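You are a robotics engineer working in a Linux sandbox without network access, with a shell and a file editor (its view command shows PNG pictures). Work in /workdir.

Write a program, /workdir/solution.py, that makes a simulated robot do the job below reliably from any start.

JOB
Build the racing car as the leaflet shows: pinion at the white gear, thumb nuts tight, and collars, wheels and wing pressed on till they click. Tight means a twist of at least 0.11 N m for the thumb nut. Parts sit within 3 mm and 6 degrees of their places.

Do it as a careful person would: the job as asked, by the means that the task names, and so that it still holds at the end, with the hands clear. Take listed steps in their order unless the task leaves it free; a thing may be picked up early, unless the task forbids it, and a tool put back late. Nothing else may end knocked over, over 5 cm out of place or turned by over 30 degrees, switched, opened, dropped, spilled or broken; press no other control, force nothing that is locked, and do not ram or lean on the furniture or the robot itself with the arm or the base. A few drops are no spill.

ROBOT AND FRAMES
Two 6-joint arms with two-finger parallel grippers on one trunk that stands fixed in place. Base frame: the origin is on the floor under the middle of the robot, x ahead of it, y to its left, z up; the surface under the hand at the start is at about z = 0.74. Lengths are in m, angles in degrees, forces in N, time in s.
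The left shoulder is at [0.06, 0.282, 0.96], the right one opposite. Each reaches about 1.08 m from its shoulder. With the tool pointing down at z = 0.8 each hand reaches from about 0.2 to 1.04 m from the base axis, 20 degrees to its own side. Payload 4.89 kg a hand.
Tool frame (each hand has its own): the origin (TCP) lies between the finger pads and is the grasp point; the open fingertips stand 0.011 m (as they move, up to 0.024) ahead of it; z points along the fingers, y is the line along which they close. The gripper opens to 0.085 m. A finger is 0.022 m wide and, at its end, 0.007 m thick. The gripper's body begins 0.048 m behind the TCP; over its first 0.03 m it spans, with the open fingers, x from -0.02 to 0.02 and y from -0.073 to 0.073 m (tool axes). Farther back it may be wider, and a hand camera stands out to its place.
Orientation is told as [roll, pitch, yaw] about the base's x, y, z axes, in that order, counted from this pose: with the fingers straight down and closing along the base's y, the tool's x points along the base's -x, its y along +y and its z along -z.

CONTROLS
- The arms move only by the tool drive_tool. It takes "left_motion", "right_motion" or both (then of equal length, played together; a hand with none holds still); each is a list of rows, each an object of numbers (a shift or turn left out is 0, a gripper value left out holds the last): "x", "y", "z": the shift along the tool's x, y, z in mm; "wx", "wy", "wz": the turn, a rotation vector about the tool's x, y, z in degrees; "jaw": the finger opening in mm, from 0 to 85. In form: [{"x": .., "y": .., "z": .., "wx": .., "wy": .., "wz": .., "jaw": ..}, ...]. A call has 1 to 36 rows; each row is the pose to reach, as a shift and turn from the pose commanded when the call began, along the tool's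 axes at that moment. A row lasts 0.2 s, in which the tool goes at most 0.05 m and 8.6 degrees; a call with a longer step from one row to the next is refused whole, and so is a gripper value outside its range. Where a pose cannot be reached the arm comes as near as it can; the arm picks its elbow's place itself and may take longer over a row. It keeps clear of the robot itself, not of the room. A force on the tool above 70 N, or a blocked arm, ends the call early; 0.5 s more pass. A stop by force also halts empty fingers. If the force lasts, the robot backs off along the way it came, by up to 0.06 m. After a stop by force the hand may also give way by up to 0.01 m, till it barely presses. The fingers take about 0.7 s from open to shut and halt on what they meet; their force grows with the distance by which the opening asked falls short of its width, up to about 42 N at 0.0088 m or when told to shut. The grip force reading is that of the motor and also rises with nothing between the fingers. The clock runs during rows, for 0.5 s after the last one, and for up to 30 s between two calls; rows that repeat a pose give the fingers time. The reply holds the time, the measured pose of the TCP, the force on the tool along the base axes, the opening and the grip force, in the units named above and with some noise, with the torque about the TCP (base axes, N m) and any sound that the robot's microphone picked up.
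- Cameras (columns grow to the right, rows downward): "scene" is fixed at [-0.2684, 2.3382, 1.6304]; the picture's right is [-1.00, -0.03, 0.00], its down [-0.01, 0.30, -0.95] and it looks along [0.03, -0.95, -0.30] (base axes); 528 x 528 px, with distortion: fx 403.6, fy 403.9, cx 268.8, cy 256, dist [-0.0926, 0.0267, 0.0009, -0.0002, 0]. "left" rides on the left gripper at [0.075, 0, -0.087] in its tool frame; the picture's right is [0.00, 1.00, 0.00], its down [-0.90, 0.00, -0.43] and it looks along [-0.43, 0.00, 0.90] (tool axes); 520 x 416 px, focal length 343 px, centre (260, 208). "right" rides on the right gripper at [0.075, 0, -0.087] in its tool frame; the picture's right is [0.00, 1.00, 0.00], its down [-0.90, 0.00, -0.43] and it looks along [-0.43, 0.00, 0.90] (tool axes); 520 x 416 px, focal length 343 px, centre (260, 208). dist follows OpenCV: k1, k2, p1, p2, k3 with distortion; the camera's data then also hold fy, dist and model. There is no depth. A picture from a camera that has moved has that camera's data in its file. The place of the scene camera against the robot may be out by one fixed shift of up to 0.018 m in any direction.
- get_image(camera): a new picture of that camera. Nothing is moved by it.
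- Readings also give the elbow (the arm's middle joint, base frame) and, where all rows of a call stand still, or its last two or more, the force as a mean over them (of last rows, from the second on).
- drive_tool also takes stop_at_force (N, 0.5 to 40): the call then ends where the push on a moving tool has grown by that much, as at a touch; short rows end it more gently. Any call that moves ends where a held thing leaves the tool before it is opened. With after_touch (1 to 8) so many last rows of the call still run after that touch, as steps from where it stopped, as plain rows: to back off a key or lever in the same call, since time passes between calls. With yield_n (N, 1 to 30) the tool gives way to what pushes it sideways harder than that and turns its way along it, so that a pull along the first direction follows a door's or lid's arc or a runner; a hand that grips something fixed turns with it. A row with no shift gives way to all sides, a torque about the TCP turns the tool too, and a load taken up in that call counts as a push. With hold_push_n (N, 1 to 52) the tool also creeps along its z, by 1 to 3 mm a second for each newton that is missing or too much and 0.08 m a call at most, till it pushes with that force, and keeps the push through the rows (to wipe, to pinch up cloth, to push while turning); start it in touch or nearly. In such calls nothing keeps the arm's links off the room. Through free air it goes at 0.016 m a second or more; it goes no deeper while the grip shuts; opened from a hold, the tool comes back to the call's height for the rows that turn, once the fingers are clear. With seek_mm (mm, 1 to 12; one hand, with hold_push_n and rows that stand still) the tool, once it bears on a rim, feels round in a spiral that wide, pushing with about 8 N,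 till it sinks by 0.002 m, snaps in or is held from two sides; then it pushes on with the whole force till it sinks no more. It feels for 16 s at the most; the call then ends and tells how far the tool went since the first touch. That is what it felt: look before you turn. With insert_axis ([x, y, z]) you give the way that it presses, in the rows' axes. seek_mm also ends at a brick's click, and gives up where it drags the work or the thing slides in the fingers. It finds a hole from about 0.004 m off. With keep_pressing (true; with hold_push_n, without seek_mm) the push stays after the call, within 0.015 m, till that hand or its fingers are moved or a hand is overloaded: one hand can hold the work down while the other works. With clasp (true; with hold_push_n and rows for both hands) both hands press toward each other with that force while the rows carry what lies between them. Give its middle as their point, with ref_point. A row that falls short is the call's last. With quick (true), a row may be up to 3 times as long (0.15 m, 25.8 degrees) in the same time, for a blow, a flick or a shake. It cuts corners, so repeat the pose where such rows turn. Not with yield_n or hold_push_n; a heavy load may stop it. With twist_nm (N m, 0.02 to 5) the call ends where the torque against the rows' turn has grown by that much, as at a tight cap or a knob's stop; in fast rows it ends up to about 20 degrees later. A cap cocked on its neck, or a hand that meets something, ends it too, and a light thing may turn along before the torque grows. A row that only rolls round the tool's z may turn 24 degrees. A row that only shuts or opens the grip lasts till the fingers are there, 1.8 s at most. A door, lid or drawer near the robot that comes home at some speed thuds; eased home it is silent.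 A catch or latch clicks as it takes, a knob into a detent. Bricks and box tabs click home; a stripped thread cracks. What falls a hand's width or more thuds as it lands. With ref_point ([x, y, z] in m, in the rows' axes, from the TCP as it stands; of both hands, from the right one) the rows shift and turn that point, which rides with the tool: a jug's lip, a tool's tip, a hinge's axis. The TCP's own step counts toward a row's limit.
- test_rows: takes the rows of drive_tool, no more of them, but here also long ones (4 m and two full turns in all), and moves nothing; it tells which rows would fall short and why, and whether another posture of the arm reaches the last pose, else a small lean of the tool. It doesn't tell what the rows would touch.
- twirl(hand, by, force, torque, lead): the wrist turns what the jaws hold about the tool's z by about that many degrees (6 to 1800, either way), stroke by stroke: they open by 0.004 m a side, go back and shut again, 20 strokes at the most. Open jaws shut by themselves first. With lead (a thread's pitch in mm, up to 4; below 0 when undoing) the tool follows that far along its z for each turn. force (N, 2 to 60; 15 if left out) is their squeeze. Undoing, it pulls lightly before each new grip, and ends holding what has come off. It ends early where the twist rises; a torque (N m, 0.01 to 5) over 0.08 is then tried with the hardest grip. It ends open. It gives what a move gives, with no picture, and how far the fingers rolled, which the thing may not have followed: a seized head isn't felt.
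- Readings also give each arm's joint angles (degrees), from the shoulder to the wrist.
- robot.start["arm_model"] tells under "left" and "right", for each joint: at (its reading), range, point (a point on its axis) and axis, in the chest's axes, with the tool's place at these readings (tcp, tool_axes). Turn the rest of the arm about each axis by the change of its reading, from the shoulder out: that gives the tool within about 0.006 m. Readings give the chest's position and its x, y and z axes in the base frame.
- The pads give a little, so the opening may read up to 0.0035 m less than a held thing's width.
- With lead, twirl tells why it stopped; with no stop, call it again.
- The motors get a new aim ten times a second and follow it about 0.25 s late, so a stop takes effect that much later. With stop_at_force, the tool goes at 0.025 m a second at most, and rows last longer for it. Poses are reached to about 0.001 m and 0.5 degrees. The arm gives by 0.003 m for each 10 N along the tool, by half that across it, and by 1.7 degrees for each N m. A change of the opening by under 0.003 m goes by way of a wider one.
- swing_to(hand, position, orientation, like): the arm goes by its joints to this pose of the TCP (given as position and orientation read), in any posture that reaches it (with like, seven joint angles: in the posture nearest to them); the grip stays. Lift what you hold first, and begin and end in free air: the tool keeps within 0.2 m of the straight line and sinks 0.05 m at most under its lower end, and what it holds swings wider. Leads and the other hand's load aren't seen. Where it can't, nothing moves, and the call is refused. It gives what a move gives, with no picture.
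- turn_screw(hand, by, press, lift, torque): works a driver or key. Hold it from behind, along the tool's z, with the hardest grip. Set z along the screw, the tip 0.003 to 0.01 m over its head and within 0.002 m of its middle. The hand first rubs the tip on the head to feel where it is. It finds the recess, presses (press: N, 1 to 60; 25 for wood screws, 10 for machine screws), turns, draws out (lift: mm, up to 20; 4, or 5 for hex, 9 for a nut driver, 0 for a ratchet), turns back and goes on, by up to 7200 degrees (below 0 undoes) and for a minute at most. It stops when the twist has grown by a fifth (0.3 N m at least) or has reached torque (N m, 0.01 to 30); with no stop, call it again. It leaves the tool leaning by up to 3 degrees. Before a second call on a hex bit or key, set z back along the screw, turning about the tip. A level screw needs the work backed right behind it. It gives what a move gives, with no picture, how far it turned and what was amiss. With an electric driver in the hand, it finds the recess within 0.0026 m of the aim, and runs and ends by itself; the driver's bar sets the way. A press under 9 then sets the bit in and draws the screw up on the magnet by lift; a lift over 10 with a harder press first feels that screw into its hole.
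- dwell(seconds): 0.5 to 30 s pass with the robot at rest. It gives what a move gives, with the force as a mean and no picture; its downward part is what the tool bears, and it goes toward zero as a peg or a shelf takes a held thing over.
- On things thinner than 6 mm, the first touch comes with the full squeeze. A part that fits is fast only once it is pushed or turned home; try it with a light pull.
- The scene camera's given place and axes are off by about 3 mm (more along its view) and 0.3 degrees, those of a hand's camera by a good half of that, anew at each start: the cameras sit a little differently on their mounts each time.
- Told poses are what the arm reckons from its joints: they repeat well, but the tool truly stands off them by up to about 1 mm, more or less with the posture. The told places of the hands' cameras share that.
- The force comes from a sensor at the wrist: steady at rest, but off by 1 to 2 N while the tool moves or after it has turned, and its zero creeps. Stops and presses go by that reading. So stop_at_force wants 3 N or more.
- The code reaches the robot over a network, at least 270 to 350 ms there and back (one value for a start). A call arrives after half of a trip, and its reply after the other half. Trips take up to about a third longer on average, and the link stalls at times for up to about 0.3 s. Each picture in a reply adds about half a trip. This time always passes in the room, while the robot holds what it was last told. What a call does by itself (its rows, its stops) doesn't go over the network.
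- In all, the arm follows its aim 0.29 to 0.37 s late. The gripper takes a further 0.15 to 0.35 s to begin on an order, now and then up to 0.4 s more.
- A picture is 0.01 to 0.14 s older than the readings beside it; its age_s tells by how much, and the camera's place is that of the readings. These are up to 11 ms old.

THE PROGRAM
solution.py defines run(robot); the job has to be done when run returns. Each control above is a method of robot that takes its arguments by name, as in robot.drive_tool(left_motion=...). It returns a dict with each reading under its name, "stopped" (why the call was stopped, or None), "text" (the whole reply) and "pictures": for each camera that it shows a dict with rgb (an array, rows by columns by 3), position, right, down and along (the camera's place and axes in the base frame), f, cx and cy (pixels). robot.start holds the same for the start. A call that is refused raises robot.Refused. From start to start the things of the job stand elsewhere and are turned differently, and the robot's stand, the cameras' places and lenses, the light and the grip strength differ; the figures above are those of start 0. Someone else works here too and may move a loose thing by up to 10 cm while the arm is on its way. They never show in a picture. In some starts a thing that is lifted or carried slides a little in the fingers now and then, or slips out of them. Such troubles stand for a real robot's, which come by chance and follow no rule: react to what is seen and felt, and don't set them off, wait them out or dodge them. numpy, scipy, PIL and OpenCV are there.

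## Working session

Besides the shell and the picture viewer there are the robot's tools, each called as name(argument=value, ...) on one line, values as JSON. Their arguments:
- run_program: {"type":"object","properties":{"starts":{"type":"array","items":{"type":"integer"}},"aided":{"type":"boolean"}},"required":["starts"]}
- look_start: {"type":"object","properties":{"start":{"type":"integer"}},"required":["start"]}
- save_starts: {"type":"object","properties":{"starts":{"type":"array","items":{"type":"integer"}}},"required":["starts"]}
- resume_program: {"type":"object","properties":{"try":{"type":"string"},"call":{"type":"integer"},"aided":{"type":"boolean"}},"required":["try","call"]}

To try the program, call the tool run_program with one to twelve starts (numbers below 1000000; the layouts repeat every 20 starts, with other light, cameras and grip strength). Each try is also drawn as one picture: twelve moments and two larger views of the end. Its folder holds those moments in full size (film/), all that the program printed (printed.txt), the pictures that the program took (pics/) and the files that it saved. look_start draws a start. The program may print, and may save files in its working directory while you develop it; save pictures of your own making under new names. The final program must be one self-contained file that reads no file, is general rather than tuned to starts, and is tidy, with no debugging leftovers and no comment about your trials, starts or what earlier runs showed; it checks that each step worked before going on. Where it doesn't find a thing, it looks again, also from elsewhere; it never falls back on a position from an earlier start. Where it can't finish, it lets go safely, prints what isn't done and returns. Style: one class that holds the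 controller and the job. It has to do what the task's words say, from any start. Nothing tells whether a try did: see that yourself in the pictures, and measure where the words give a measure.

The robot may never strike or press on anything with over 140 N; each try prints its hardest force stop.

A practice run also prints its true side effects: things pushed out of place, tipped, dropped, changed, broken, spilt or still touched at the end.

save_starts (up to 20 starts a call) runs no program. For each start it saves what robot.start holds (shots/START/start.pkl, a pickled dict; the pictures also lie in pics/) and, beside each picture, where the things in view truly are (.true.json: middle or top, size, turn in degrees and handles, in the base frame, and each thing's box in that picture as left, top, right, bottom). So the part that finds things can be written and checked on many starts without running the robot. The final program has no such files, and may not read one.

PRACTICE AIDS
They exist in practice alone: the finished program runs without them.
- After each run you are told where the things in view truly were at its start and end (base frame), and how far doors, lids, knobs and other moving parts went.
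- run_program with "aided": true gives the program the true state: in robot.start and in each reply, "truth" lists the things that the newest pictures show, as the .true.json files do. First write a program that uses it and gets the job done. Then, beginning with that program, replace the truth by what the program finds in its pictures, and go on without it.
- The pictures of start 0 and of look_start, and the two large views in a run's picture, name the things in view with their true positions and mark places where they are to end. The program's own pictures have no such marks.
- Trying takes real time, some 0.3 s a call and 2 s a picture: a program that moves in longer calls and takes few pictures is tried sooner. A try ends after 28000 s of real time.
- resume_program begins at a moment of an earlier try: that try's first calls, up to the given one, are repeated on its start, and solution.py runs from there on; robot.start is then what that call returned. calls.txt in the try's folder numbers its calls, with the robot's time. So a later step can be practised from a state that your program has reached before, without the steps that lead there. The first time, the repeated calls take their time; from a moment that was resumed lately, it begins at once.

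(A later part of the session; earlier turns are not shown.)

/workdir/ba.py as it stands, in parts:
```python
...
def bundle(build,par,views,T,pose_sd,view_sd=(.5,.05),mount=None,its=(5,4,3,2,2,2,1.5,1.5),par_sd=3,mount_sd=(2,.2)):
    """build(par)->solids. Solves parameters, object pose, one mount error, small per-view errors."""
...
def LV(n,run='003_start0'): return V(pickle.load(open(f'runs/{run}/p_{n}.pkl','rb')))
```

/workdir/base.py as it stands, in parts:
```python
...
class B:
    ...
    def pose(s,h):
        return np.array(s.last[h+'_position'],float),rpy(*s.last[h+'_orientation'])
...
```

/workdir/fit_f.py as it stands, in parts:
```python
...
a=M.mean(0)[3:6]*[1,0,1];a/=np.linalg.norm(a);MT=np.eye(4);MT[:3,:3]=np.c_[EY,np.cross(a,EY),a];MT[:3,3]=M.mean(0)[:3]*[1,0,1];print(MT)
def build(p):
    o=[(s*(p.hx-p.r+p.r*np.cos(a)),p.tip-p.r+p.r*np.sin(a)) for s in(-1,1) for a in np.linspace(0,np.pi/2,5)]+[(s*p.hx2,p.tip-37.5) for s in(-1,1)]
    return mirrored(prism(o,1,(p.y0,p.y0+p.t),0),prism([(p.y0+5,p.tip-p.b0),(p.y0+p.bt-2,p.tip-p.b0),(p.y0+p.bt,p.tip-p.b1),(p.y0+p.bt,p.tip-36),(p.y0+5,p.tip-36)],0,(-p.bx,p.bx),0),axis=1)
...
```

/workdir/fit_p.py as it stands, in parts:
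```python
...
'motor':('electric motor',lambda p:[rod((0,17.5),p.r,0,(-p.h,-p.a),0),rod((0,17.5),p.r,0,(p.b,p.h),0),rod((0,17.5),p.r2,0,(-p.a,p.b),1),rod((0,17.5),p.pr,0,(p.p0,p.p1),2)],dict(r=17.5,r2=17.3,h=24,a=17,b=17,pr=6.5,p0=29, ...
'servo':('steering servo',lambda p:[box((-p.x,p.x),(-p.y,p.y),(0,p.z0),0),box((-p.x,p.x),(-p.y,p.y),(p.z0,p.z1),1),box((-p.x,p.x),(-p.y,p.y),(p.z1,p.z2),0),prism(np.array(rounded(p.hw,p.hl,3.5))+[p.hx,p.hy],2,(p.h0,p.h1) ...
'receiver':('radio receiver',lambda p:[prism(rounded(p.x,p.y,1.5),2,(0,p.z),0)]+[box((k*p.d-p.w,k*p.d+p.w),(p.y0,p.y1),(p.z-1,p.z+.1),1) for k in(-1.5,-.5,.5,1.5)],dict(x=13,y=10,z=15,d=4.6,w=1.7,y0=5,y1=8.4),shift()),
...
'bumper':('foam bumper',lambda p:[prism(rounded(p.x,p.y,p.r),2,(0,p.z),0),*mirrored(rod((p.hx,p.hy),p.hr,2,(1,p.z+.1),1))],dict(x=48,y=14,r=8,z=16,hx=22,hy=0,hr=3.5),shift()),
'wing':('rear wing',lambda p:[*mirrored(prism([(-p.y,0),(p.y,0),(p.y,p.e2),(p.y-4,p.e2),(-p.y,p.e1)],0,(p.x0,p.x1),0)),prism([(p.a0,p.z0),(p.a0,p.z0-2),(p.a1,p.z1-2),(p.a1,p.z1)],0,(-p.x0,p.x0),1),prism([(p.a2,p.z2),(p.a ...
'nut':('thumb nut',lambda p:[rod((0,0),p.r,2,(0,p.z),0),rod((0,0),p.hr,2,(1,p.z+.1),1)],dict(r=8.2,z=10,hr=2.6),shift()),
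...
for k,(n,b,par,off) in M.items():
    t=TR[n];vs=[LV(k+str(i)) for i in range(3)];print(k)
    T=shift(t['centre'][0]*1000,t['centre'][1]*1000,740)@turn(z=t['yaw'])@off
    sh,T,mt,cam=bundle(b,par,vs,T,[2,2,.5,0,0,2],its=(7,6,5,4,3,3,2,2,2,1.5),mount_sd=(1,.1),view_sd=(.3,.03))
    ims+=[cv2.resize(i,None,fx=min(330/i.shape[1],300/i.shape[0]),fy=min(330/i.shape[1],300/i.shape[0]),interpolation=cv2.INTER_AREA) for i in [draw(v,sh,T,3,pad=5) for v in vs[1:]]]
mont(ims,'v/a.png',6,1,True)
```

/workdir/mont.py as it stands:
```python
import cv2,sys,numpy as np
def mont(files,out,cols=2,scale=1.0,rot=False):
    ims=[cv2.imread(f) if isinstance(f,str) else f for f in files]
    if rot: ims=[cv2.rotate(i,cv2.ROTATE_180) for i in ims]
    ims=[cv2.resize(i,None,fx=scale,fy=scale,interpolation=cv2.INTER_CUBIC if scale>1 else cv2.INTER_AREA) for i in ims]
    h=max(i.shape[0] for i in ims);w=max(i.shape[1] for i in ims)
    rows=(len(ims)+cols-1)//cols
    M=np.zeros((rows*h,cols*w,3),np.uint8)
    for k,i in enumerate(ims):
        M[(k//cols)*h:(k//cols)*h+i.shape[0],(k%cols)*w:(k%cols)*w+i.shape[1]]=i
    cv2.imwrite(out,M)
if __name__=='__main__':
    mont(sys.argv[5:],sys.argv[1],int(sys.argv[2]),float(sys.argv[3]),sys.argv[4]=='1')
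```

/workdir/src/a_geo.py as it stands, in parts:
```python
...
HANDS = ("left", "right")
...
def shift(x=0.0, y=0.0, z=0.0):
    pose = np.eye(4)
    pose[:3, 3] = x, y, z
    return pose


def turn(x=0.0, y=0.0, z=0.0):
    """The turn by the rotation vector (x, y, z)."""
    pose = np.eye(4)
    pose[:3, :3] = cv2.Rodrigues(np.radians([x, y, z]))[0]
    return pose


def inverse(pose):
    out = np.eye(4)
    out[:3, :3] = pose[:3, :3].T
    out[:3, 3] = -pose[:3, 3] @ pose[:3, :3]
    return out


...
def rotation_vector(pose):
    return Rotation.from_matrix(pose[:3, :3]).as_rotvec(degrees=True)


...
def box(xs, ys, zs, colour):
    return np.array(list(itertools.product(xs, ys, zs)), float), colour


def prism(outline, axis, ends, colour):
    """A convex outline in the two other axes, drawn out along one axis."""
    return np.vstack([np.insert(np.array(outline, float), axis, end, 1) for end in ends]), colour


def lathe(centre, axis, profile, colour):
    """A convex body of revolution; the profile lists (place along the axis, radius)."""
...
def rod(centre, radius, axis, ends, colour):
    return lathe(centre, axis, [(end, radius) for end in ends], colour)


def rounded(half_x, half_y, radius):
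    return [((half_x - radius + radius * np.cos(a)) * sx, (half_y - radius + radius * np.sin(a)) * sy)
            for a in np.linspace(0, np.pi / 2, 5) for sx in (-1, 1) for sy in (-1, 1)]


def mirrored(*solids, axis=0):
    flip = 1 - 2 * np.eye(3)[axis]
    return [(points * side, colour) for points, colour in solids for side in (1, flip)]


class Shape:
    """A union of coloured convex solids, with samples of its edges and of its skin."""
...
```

View /workdir/v/a.png

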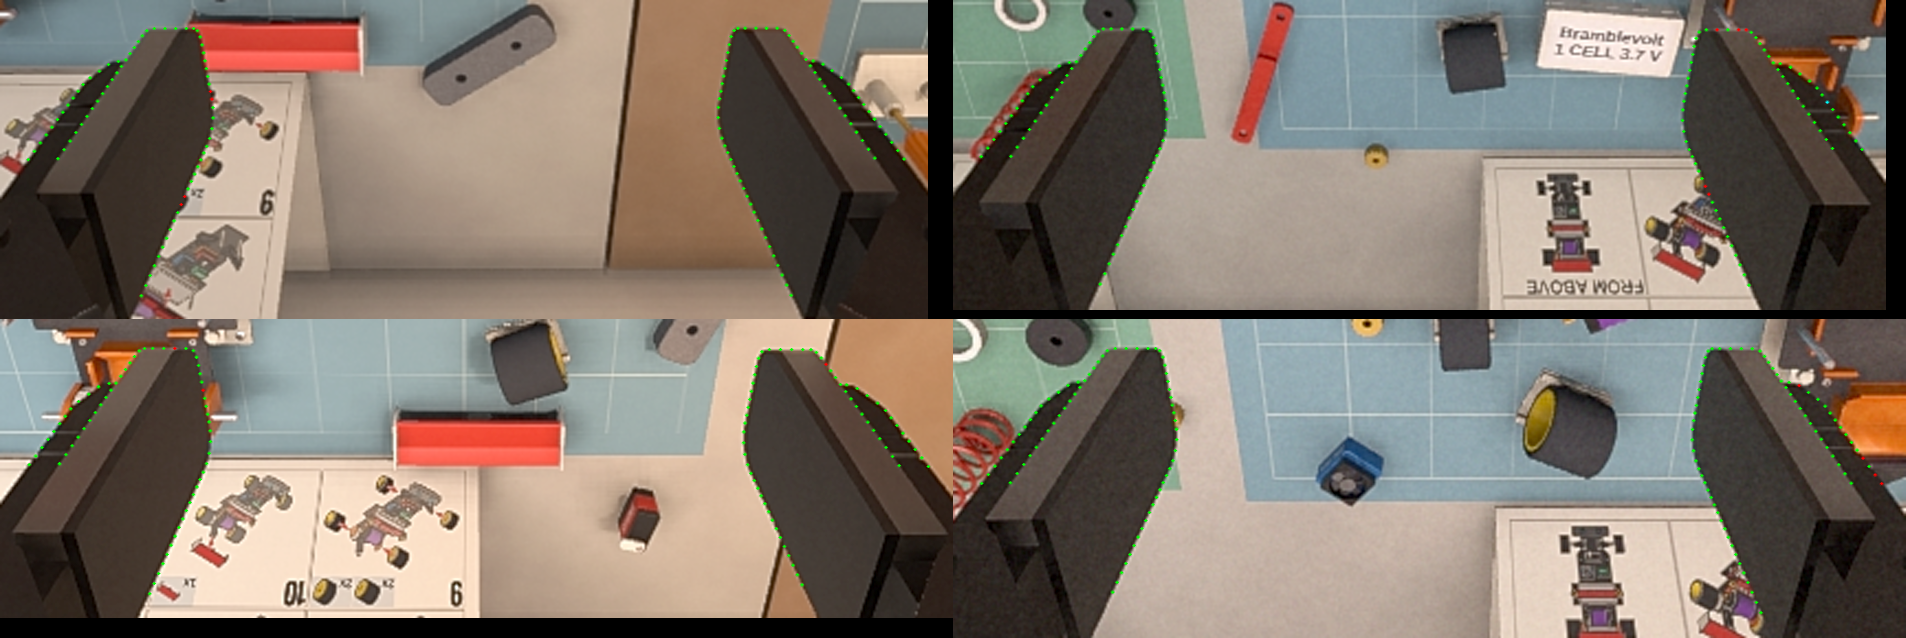

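```bash
cd /workdir; cat >> ba.py <<'E'
R0=np.diag([-1.,1,-1])
def tool(d,h):
    T=np.eye(4);T[:3,:3]=Rotation.from_euler('xyz',d[h+'_orientation'],degrees=True).as_matrix()@R0;T[:3,3]=np.array(d[h+'_position'])*1000;return T
MOUNT=shift(75,0,-87)@turn(y=-25.48)@turn(z=90)
E
cat > t1.py <<'E'
src=open('fit_ch.py').read().split('sh,T,mt')[0];exec(src)
print(MOUNT.round(4))
for w in(85,70,55,40,25):
    v=LV(f'f{w}','004_start0');print(v.pose[:3,3],(v.pose-tool(v.d['rd'],'left')@MOUNT)[:3,3].round(2))
D=[]
for v in views:
    g=v.pose0;v.pose0=tool(v.d['rd'],'right')@MOUNT;D.append(np.r_[(g-v.pose0)[:3,3],rotation_vector(g@inverse(v.pose0))])
sh,T,mt,cam=bundle(build,par,views,shift(726,-40,767.5)@turn(z=-90),[1,1,1,.1,.1,.2],its=(5,5,4,4,3,3,2,2,2,1.5,1.5),view_sd=(.5,.1))
for n,c,v,d in zip(names,cam,views,D): print(n,(v.pose[:3,:3]@c[:3]).round(2),(v.pose[:3,:3]@c[3:]).round(2),'given-told',d.round(2))
E
python3 t1.py
```

```text
[[  0.      -0.9027  -0.4302  75.    ]
 [  1.       0.       0.       0.    ]
 [  0.      -0.4302   0.9027 -87.    ]
 [  0.       0.       0.       1.    ]]
[345.6 100.3 947.9] [0.5 0.  1. ]
[345.6 100.3 947.9] [0.5 0.  1. ]
[345.6 100.3 947.9] [0.5 0.  1. ]
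[345.6 100.3 947.9] [0.5 0.  1. ]
[345.6 100.3 947.9] [0.5 0.  1. ]
y80=-79.64, w42=41.94, y66=-65.76, y120=120.05, w14=13.96, th=2.06, w30=29.99, by0=0.10, by1=51.98, sy=-60.00, shx=19.62, shy=9.68, st=1.44, sh=6.50, rx=-20.74, ry=-24.31, rhx=14.12, rhy=11.33, rt=1.33, rh=3.35, ex=20.73, ey=-24.46, ehx=17.23, ehy=15.05, bx=47.23, bt=3.41, by=26.12, bl=11.69, bh=5.13, tx0=22.14, tx1=39.94, bhy=24.22, bt2=1.64, studx=55.06, study=26.13, studr=2.38, studh=32.69, px=22.05, py=-122.12, pr=3.05, ph=37.59, fy=-91.09, fz=14.66, ar=2.37, ar2=1.97, ar3=2.82, kx1=55.17, fx=70.65, ay=104.91, az=15.40, cx1=44.85, ax=59.99, kx0=48.09, kw=4.76, kz0=3.57(±0.3), kz1=21.61, cw=13.60, cz1=11.39(±0.8), cw2=11.33, cz2=21.86(±0.3), cw3=5.02(±0.4), cz3=25.42, cx0=40.18, mx0=25.46, mx1=28.44, my0=68.33, my1=86.07, mh=10.60, my=80.32, v0=7.04(±0.4), vz0=2.09, v1=19.93, v2=20.16, vz1=12.17, vx=21.04, gr=17.76, gx0=29.33, gx1=35.68, wx=6.72, wy=128.23, wd=6.47, wh=41.85, gx=3.93, gy=128.30, gd=3.89, gh=52.12
obj [-0.32 -0.06  0.46  0.04  0.04 -0.05] mount [ 0.07 -0.33 -1.34  0.06 -0.1  -0.04] [0.19 0.26 0.32 0.04 0.05 0.05] rms 0.23
c_back [0.05 0.03 0.27] [-0.    0.04  0.  ] given-told [-0.46 -0.46  0.7  -0.02  0.08  0.01]
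c_obl0 [ 0.02 -0.09 -0.01] [ 0.01 -0.03 -0.02] given-told [-0.83 -0.4   0.88  0.02 -0.    0.01]
c_obl1 [ 0.2   0.15 -0.02] [-0.02  0.02 -0.07] given-told [-0.83 -0.37  0.68  0.02 -0.   -0.02]
c_obl2 [-0.33 -0.13 -0.22] [-0.02 -0.    0.04] given-told [-0.86 -0.83  0.45  0.02  0.07  0.08]
c_sideL0 [-0.25 -0.03  0.11] [-0.04 -0.01 -0.03] given-told [-0.75 -0.42  1.06  0.01  0.04 -0.02]
c_sideL1 [ 0.21 -0.07  0.14] [ 0.01  0.03 -0.01] given-told [-0.75 -0.09  0.68 -0.05 -0.04  0.  ]
c_sideL2 [0.06 0.02 0.13] [0.02 0.   0.08] given-told [-0.7  -0.35  0.71  0.05  0.04  0.04]
c_sideR0 [-0.35  0.07 -0.03] [ 0.   -0.06  0.03] given-told [-0.81 -0.79  0.26  0.02  0.01  0.  ]
c_sideR1 [ 0.03  0.04 -0.05] [ 0.02 -0.04  0.05] given-told [-0.4  -0.59  0.76  0.01  0.01  0.02]
c_sideR2 [ 0.22 -0.2  -0.06] [-0.02  0.12 -0.01] given-told [-0.8  -0.59  0.46  0.03 -0.    0.01]
c_top [-0.02 -0.14  0.32] [-0.01  0.    0.03] given-told [-0.66 -0.1   1.19 -0.04  0.08  0.03]
c_top0 [-0.18  0.06 -0.39] [ 0.   -0.02  0.04] given-told [-0.42 -0.3   0.49 -0.02  0.05  0.03]
c_top1 [0.27 0.16 0.08] [-0.02  0.05 -0.07] given-told [-0.51 -0.31  0.83 -0.02  0.05 -0.03]
c_topR0 [ 0.04  0.09 -0.14] [-0.03 -0.05 -0.01] given-told [-0.75 -0.44  0.39  0.02  0.01 -0.02]
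c_topR1 [0.19 0.07 0.07] [-0.03  0.05  0.01] given-told [-0.55 -0.47  0.6   0.02  0.1  -0.01]
c_topR2 [-0.15 -0.12 -0.31] [ 0.01 -0.02 -0.03] given-told [-0.35 -0.77  0.4   0.03  0.1  -0.  ]
```

```bash
cd /workdir; sed -i 's/^def build(p):/MT=MOUNT\ndef build(p):/' fit_f.py; sed -i "s/^for k in(0,1):print('true-given.*/np.save('mounts.npy',np.c_[C,cam[:,3:]])/" fit_f.py; python3 fit_f.py | tail -14
python3 - <<'E'
s=open('fit_p.py').read()
s=s.replace("print(k)\n","print(k)\n    for v in vs:\n        c=np.load('mounts.npy')[HANDS.index(v.d['hand'])];v.pose0=tool(v.d['rd'],v.d['hand'])@MOUNT@shift(*c[:3])@turn(*c[3:])\n").replace("mount_sd=(1,.1)","mount_sd=(.15,.05)").replace("[2,2,.5,0,0,2],its=(7,6,5,4","[1,1,.3,0,0,1],its=(4,4").replace("z0=6,z1=20,z2=26,hw=4,hl=8.5,hx=10","z0=6.5,z1=19.5,z2=26,hw=4,hl=9,hx=9").replace("a0=-16,a1=2,a2=16,z0=15,z1=18,z2=24","a0=-16,a1=1,a2=15,z0=17,z1=19,z2=24")
exec(s)
E
```

```text
[-0.03333333  0.07916667  1.30833333] [1.1156712  1.14381641 2.10077697]
r=4.62, tip=11.43, y0=42.86, t=6.67, b0=6.05(±0.6), b1=11.03(±0.5), bt=13.74(±0.3), bx=6.64(±0.4), hx=10.88, hx2=11.05
obj [ 0.  0.  0. -0. -0.  0.] mount [-0.  0.  0.  0. -0. -0.] [0. 0. 0. 0. 0. 0.] rms 0.14
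r=4.62, tip=11.43, y0=42.86, t=6.67, b0=6.06(±0.6), b1=11.04(±0.5), bt=13.73(±0.3), bx=6.65(±0.4), hx=10.88, hx2=11.05
obj [ 0.  0.  0. -0. -0.  0.] mount [-0.  0.  0.  0. -0. -0.] [0. 0. 0. 0. 0. 0.] rms 0.14
[[-0.32  0.65 -4.08  0.03  0.03  0.03]
 [-0.11 -0.55 -1.39  0.01 -0.04 -0.08]
 [-1.   -0.67  2.69  0.01 -0.03 -0.1 ]
 [ 1.43  0.77 -1.44 -0.    0.02 -0.03]
 [-0.27 -0.9  -1.01  0.01 -0.02 -0.05]
 [ 0.93  0.33 -1.67  0.01  0.01  0.06]] [-0.06  0.    0.  ] [1.1  1.12 2.09] [0.02 0.02 0.03 0.01 0.03 0.08] [2.93429675 3.04321228 5.61552879]
[[-0.11  0.07  0.08]
 [ 0.07 -0.08 -0.13]
 [-0.03  0.03  0.09]]
motor
r=17.86, r2=17.83, h=23.95, a=17.18, b=17.97, pr=6.73, p0=29.41, p1=35.41
obj [ 0.64  0.5  -0.03 -0.    0.   -0.06] mount [ 0.04  0.01  0.   -0.01  0.02  0.  ] [0.14 0.14 0.15 0.05 0.05 0.05] rms 0.19
servo
x=17.54, y=7.55, z0=7.70, z1=19.02, z2=25.83, hw=4.03, hl=9.12, hx=8.84, hy=-4.74, h0=28.58(±0.3), h1=30.52
obj [-0.17  0.18 -0.09  0.    0.   -0.36] mount [0.02 0.01 0.   0.   0.01 0.  ] [0.14 0.14 0.15 0.05 0.05 0.05] rms 0.22
receiver
x=12.83, y=9.78, z=14.55, d=5.01, w=1.90, y0=4.60, y1=8.38
obj [-0.46 -0.43  0.08  0.    0.    0.28] mount [-0.   -0.03 -0.01  0.01 -0.    0.  ] [0.14 0.14 0.15 0.05 0.05 0.05] rms 0.2
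controller
x=15.97, y=13.92, z=13.12, a=12.53, b=12.57, z2=20.12
obj [-0.01 -0.65  0.18 -0.   -0.   -0.22] mount [-0.   -0.04 -0.01  0.02 -0.   -0.  ] [0.14 0.14 0.15 0.05 0.05 0.05] rms 0.2
battery
x=46.71, y=23.64, z=17.68
obj [ 0.43  0.07  0.22 -0.   -0.   -0.15] mount [-0.   -0.06 -0.01  0.05 -0.01 -0.01] [0.14 0.14 0.15 0.04 0.05 0.05] rms 0.15
brace
x=64.23, y=7.97, r=5.24(±0.3), z=4.71, a=21.86, b=6.83, z2=10.89, hx=55.29, hr=2.98
obj [-0.09 -0.96  0.19 -0.   -0.    0.52] mount [ 0.01 -0.07 -0.01  0.03 -0.01 -0.01] [0.14 0.14 0.15 0.04 0.05 0.05] rms 0.18
bumper
x=48.17, y=14.02, r=7.89, z=14.72, hx=22.09, hy=-0.08, hr=3.51
obj [ 0.    0.01  0.07  0.   -0.   -0.21] mount [-0.02 -0.01 -0.    0.02 -0.01 -0.  ] [0.14 0.14 0.15 0.04 0.05 0.05] rms 0.15
wing
y=17.10, e1=20.23(±0.3), e2=25.83(±0.3), x0=55.04, x1=56.98, a0=-16.03, a1=3.92(±1.5), a2=14.45, z0=16.46(±0.3), z1=17.50(±0.5), z2=23.85(±0.4)
obj [-0.05  0.53  0.08  0.   -0.    0.36] mount [ 0.01 -0.02 -0.    0.02  0.01  0.01] [0.14 0.14 0.15 0.04 0.04 0.05] rms 0.2
nut
r=8.11, z=10.03(±0.3), hr=2.57
obj [ 0.07 -0.2   0.05 -0.   -0.    0.  ] mount [ 0.02 -0.   -0.    0.    0.01  0.  ] [0.14 0.14 0.15 0.05 0.05 0.05] rms 0.17
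collar
r=6.82, z=8.63, hr=3.92
obj [-0.18  0.55  0.01  0.    0.    0.  ] mount [ 0.03  0.    0.   -0.    0.01  0.  ] [0.14 0.14 0.15 0.05 0.05 0.05] rms 0.19
narrow
z=24.62(±0.5), h=12.86, r=21.89, c=1.37, c2=1.41, rr=17.66
obj [ 0.17  0.01 -0.   -0.   -0.   -0.48] mount [ 0.03  0.02  0.   -0.01  0.01 -0.  ] [0.14 0.15 0.15 0.05 0.05 0.05] rms 0.13
wide
z=24.85(±0.5), h=18.92, r=21.90, c=1.47, c2=1.49, rr=17.62
obj [-0.19 -0.23 -0.    0.   -0.    0.25] mount [-0.01  0.01  0.   -0.   -0.   -0.  ] [0.14 0.15 0.15 0.05 0.05 0.05] rms 0.12
```

```bash
cd /workdir; cat > src/b_models.py <<'E'
# ---------------------------------------------------------------- the kit

(BLACK, GREY, WHITE, RED, ORANGE, BRASS, YELLOW, GREEN, CYAN, BLUE, PURPLE,
 BENCH, BLUE_MAT, GREEN_MAT, ANY) = range(15)

TABLE_Z = 740.0
PLATE_Z = 767.7


def rim(x, y, half_x, half_y, wall, height, colour):
    xs, ys = (x - half_x - wall, x + half_x + wall), (y - half_y - wall, y + half_y + wall)
    return [box((xs[0], xs[0] + wall), ys, (0, height), colour),
            box((xs[1] - wall, xs[1]), ys, (0, height), colour),
            box(xs, (ys[0], ys[0] + wall), (0, height), colour),
            box(xs, (ys[1] - wall, ys[1]), (0, height), colour)]


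def both_sides(outline, middle=0.0):
    return [(middle + side * a, b) for a, b in outline for side in (-1, 1)]


CHASSIS = Shape(
    prism(both_sides([(30, -79.7), (42, -65.8), (42, 120), (14, 136)]), 2, (-2.2, 0), GREY),
    box((-30, 30), (-136, -70), (-2.2, 0), GREY),
    box((-62, 62), (0, 52), (-2.2, 0), GREY),
    *rim(0, -60, 18.8, 8.8, 2.2, 6.3, ORANGE),
    *rim(-20.8, -24, 13.8, 10.8, 2.0, 3.5, GREY),
    *rim(20.8, -24, 16.8, 14.8, 2.0, 3.5, GREY),
    *mirrored(
        box((47.3, 50.5), (14.3, 37.7), (0, 5.2), ORANGE),
        box((22, 40), (50.2, 52), (0, 5.2), ORANGE),
        box((22, 40), (0, 1.8), (0, 5.2), ORANGE),
        box((25.5, 28.5), (68, 86), (0, 10.6), ORANGE),
        prism(both_sides([(13.7, 0), (13.7, 12), (11.2, 21.9), (5, 25.4)], 105), 0, (40, 45), ORANGE),
        rod((55, 26), 2.4, 2, (0, 32.7), ANY),
        lathe((22, -122), 2, [(0, 3), (36.6, 3), (37.6, 2.2)], WHITE),
        prism([(14, -103), (14, -79), (53, -87), (53, -95)], 2, (0, 4), BLACK),
        prism([(20, 4), (26, 4), (49, 16), (49, 22), (20, 7)], 1, (-94.5, -87.5), BLACK),
        box((48, 55.5), (-95.8, -86.2), (3, 21.7), BLACK),
        rod((51.5, -91), 2.3, 2, (21.7, 29), ANY),
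        rod((-91, 15), 2.6, 0, (55.5, 70.7), ANY),
        rod((105, 15), 2.6, 0, (45, 60), ANY)),
    *[prism([(80 + side * y, z) for y, z in [(7, 0), (7, 2), (20, 12.2), (20, 0)]], 0, (-21, 21), ORANGE)
      for side in (-1, 1)],
    box((-21, 21), (71, 89), (0, 2), ORANGE),
    rod((105, 15), 3, 0, (-40, 40), BLACK),
    rod((105, 15), 17.8, 0, (29.4, 35.6), WHITE),
    box((-6.7, 6.7), (121.7, 134.7), (0, 42), BLACK),
    box((-4, 4), (124.2, 132.2), (42, 52.2), ANY),
    spacing=3.0)

STAND = Shape(box((-62, 62), (-29, 81), (-28, -24), WHITE), box((-52, 52), (-11, 63), (-24, 6), WHITE),
              spacing=8.0)


def wheel_shape(half):
    return Shape(lathe((0, 0), 0, [(-half, 20.4), (1.5 - half, 21.9), (half - 1.5, 21.9), (half, 20.4)], BLACK),
                 rod((0, 0), 17.6, 0, (-half - 0.1, half + 0.1), YELLOW))


SHAPES = dict(
    motor=Shape(*mirrored(rod((0, 0), 17.6, 0, (17.5, 24), BLACK)),
                rod((0, 0), 17.6, 0, (-17.5, 17.5), PURPLE),
                rod((0, 0), 6.7, 0, (29.4, 35.4), BRASS)),
    controller=Shape(prism(rounded(16, 14, 1.5), 2, (-10, 3), BLUE),
                     prism(rounded(12.5, 12.5, 2), 2, (3, 10.2), BLACK), spacing=1.5),
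    receiver=Shape(prism(rounded(12.9, 9.9, 1.5), 2, (-7.3, 7.3), GREEN),
                   *[box((x - 1.9, x + 1.9), (4.6, 8.4), (7, 7.4), BLACK) for x in (-7.5, -2.5, 2.5, 7.5)],
                   spacing=1.5),
    servo=Shape(box((-17.6, 17.6), (-7.6, 7.6), (-13, -5.6), BLACK),
                box((-17.6, 17.6), (-7.6, 7.6), (-5.6, 6), RED),
                box((-17.6, 17.6), (-7.6, 7.6), (6, 12.9), BLACK),
                prism(np.add(rounded(4, 9.1, 3.5), (8.8, -4.8)), 2, (15.3, 17.5), WHITE), spacing=1.5),
    battery=Shape(prism(rounded(46.6, 23.6, 2.5), 2, (-9, 9), WHITE)),
    brace=Shape(prism(rounded(64, 8, 5.2), 2, (-2.5, 2.3), RED),
                prism(rounded(21.9, 6.9, 2.5), 2, (2.3, 8.5), RED),
                *mirrored(rod((55, 0), 3, 2, (-2.6, 2.4), ANY))),
    nut=Shape(rod((0, 0), 8.15, 2, (-5, 5), BRASS), rod((0, 0), 2.6, 2, (-5.1, 5.1), ANY), spacing=1.0),
    bumper=Shape(prism(rounded(48, 14, 8), 2, (-7.4, 7.4), GREY),
                 *mirrored(rod((22, 0), 3.5, 2, (-7.5, 7.5), BLACK))),
    collar=Shape(rod((0, 0), 6.9, 2, (-4.4, 4.4), CYAN), rod((0, 0), 3.6, 2, (-4.5, 4.5), ANY), spacing=1.0),
    narrow=wheel_shape(12.9),
    wide=wheel_shape(18.9),
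    wing=Shape(*mirrored(prism([(-17.3, -13), (17.3, -13), (17.3, 13), (13, 13), (-17.3, 7.2)], 0, (55, 57), WHITE)),
               prism([(-16, 3.5), (-16, 1.5), (3, 3), (3, 5)], 0, (-55, 55), RED),
               prism([(14.6, 10.9), (14.6, 8.9), (3, 3), (3, 5)], 0, (-55, 55), RED)),
)


E
cat > truth.py <<'E'
import json,numpy as np
KN={'electric motor':'motor','steering servo':'servo','radio receiver':'receiver','speed controller':'controller','flat battery':'battery','battery brace':'brace','foam bumper':'bumper','rear wing':'wing','thumb nut':'nut','post collar':'collar','narrow foam wheel':'narrow','wide foam wheel':'wide'}
ZC=dict(motor=17.6,servo=13,receiver=7.3,controller=10,battery=9,brace=2.5,bumper=7.4,wing=13,nut=5,collar=4.4,narrow=25,wide=25)
def layout(s):
    out={}
    for k in range(s%20,60,20):
        for c in('scene','left','right'):
            for t in json.load(open(f'/workdir/shots/{k}/pics/000_{c}.true.json'))['things']: out[(t['name'],round(t['centre'][0],2),round(t['centre'][1],2))]=t
    return list(out.values())
def tposes(s,shift,turn):
    out=[]
    for t in layout(s):
        if t['name'] in KN:
            k=KN[t['name']];T=shift(t['centre'][0]*1000,t['centre'][1]*1000,740+ZC[k])@turn(z=t['yaw'])
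            out.append((k,T@{'motor':shift(-6),'servo':shift(0,3),'narrow':turn(z=-90),'wide':turn(z=-90)}.get(k,np.eye(4))))
    return out
E
cat > col.py <<'E'
from ba import *
from truth import *
exec(open('src/b_models.py').read())
print([len(tposes(s,shift,turn)) for s in range(20)])
ims=[]
MS=np.load('mounts.npy');S=[]
for s in range(60):
    d=pickle.load(open(f'shots/{s}/start.pkl','rb'))
    for k,h in enumerate(HANDS):
        rgb=d['pictures'][h]['rgb'];im=cv2.blur(rgb,(3,3))[:250].reshape(-1,3).astype(float)+1
        l=np.log(im);rg=l[:,0]-l[:,1];bg=l[:,2]-l[:,1]
        mat=(rg<-.1)&(bg>-.05)&(im[:,1]>25);tab=(rg>0)&(rg<.25)&(bg<0)&(bg>-.3)&(im[:,1]>np.median(im[mat,1]))
        m,t=np.median(im[mat],0),np.median(im[tab],0)
        nz=np.median(np.abs(cv2.Laplacian(rgb[:250,:,1].astype(np.float32),-1)))/.6745/np.sqrt(20)
        S.append(np.r_[m,np.log(m[[0,2]]/m[1]),np.log(t/m),mat.mean(),tab.mean(),nz]);ims.append(rgb[:,:,::-1])
S=np.array(S);np.set_printoptions(suppress=True,linewidth=150);print(np.percentile(S,[0,10,50,90,100],axis=0).round(2))
o=np.argsort(S[:,1]);o2=np.argsort(S[:,3]-S[:,4]);sel=list(o[:3])+list(o[-3:])+[o2[0],o2[-1],S[:,-1].argmax()];print([(i//2,i%2) for i in map(int,sel)])
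mont([ims[i] for i in sel],'v/a.png',3,1.1,True)
E
python3 col.py
```

```text
[16, 16, 16, 16, 17, 16, 16, 16, 17, 16, 14, 16, 16, 16, 16, 16, 18, 15, 16, 16]
[[ nan  nan  nan  nan  nan  nan  nan  nan 0.   0.   0.66]
 [ nan  nan  nan  nan  nan  nan  nan  nan 0.1  0.13 0.66]
 [ nan  nan  nan  nan  nan  nan  nan  nan 0.28 0.3  1.33]
 [ nan  nan  nan  nan  nan  nan  nan  nan 0.49 0.57 1.66]
 [ nan  nan  nan  nan  nan  nan  nan  nan 0.59 0.89 2.65]]
[(2, 0), (33, 0), (11, 0), (52, 1), (44, 0), (9, 0), (54, 1), (9, 0), (3, 1)]
numpy/_core/fromnumeric.py:3860: RuntimeWarning: Mean of empty slice.
  return _methods._mean(a, axis=axis, dtype=dtype,
numpy/_core/_methods.py:144: RuntimeWarning: invalid value encountered in scalar divide
  ret = ret.dtype.type(ret / rcount)
numpy/_core/_methods.py:136: RuntimeWarning: invalid value encountered in divide
  ret = um.true_divide(
```

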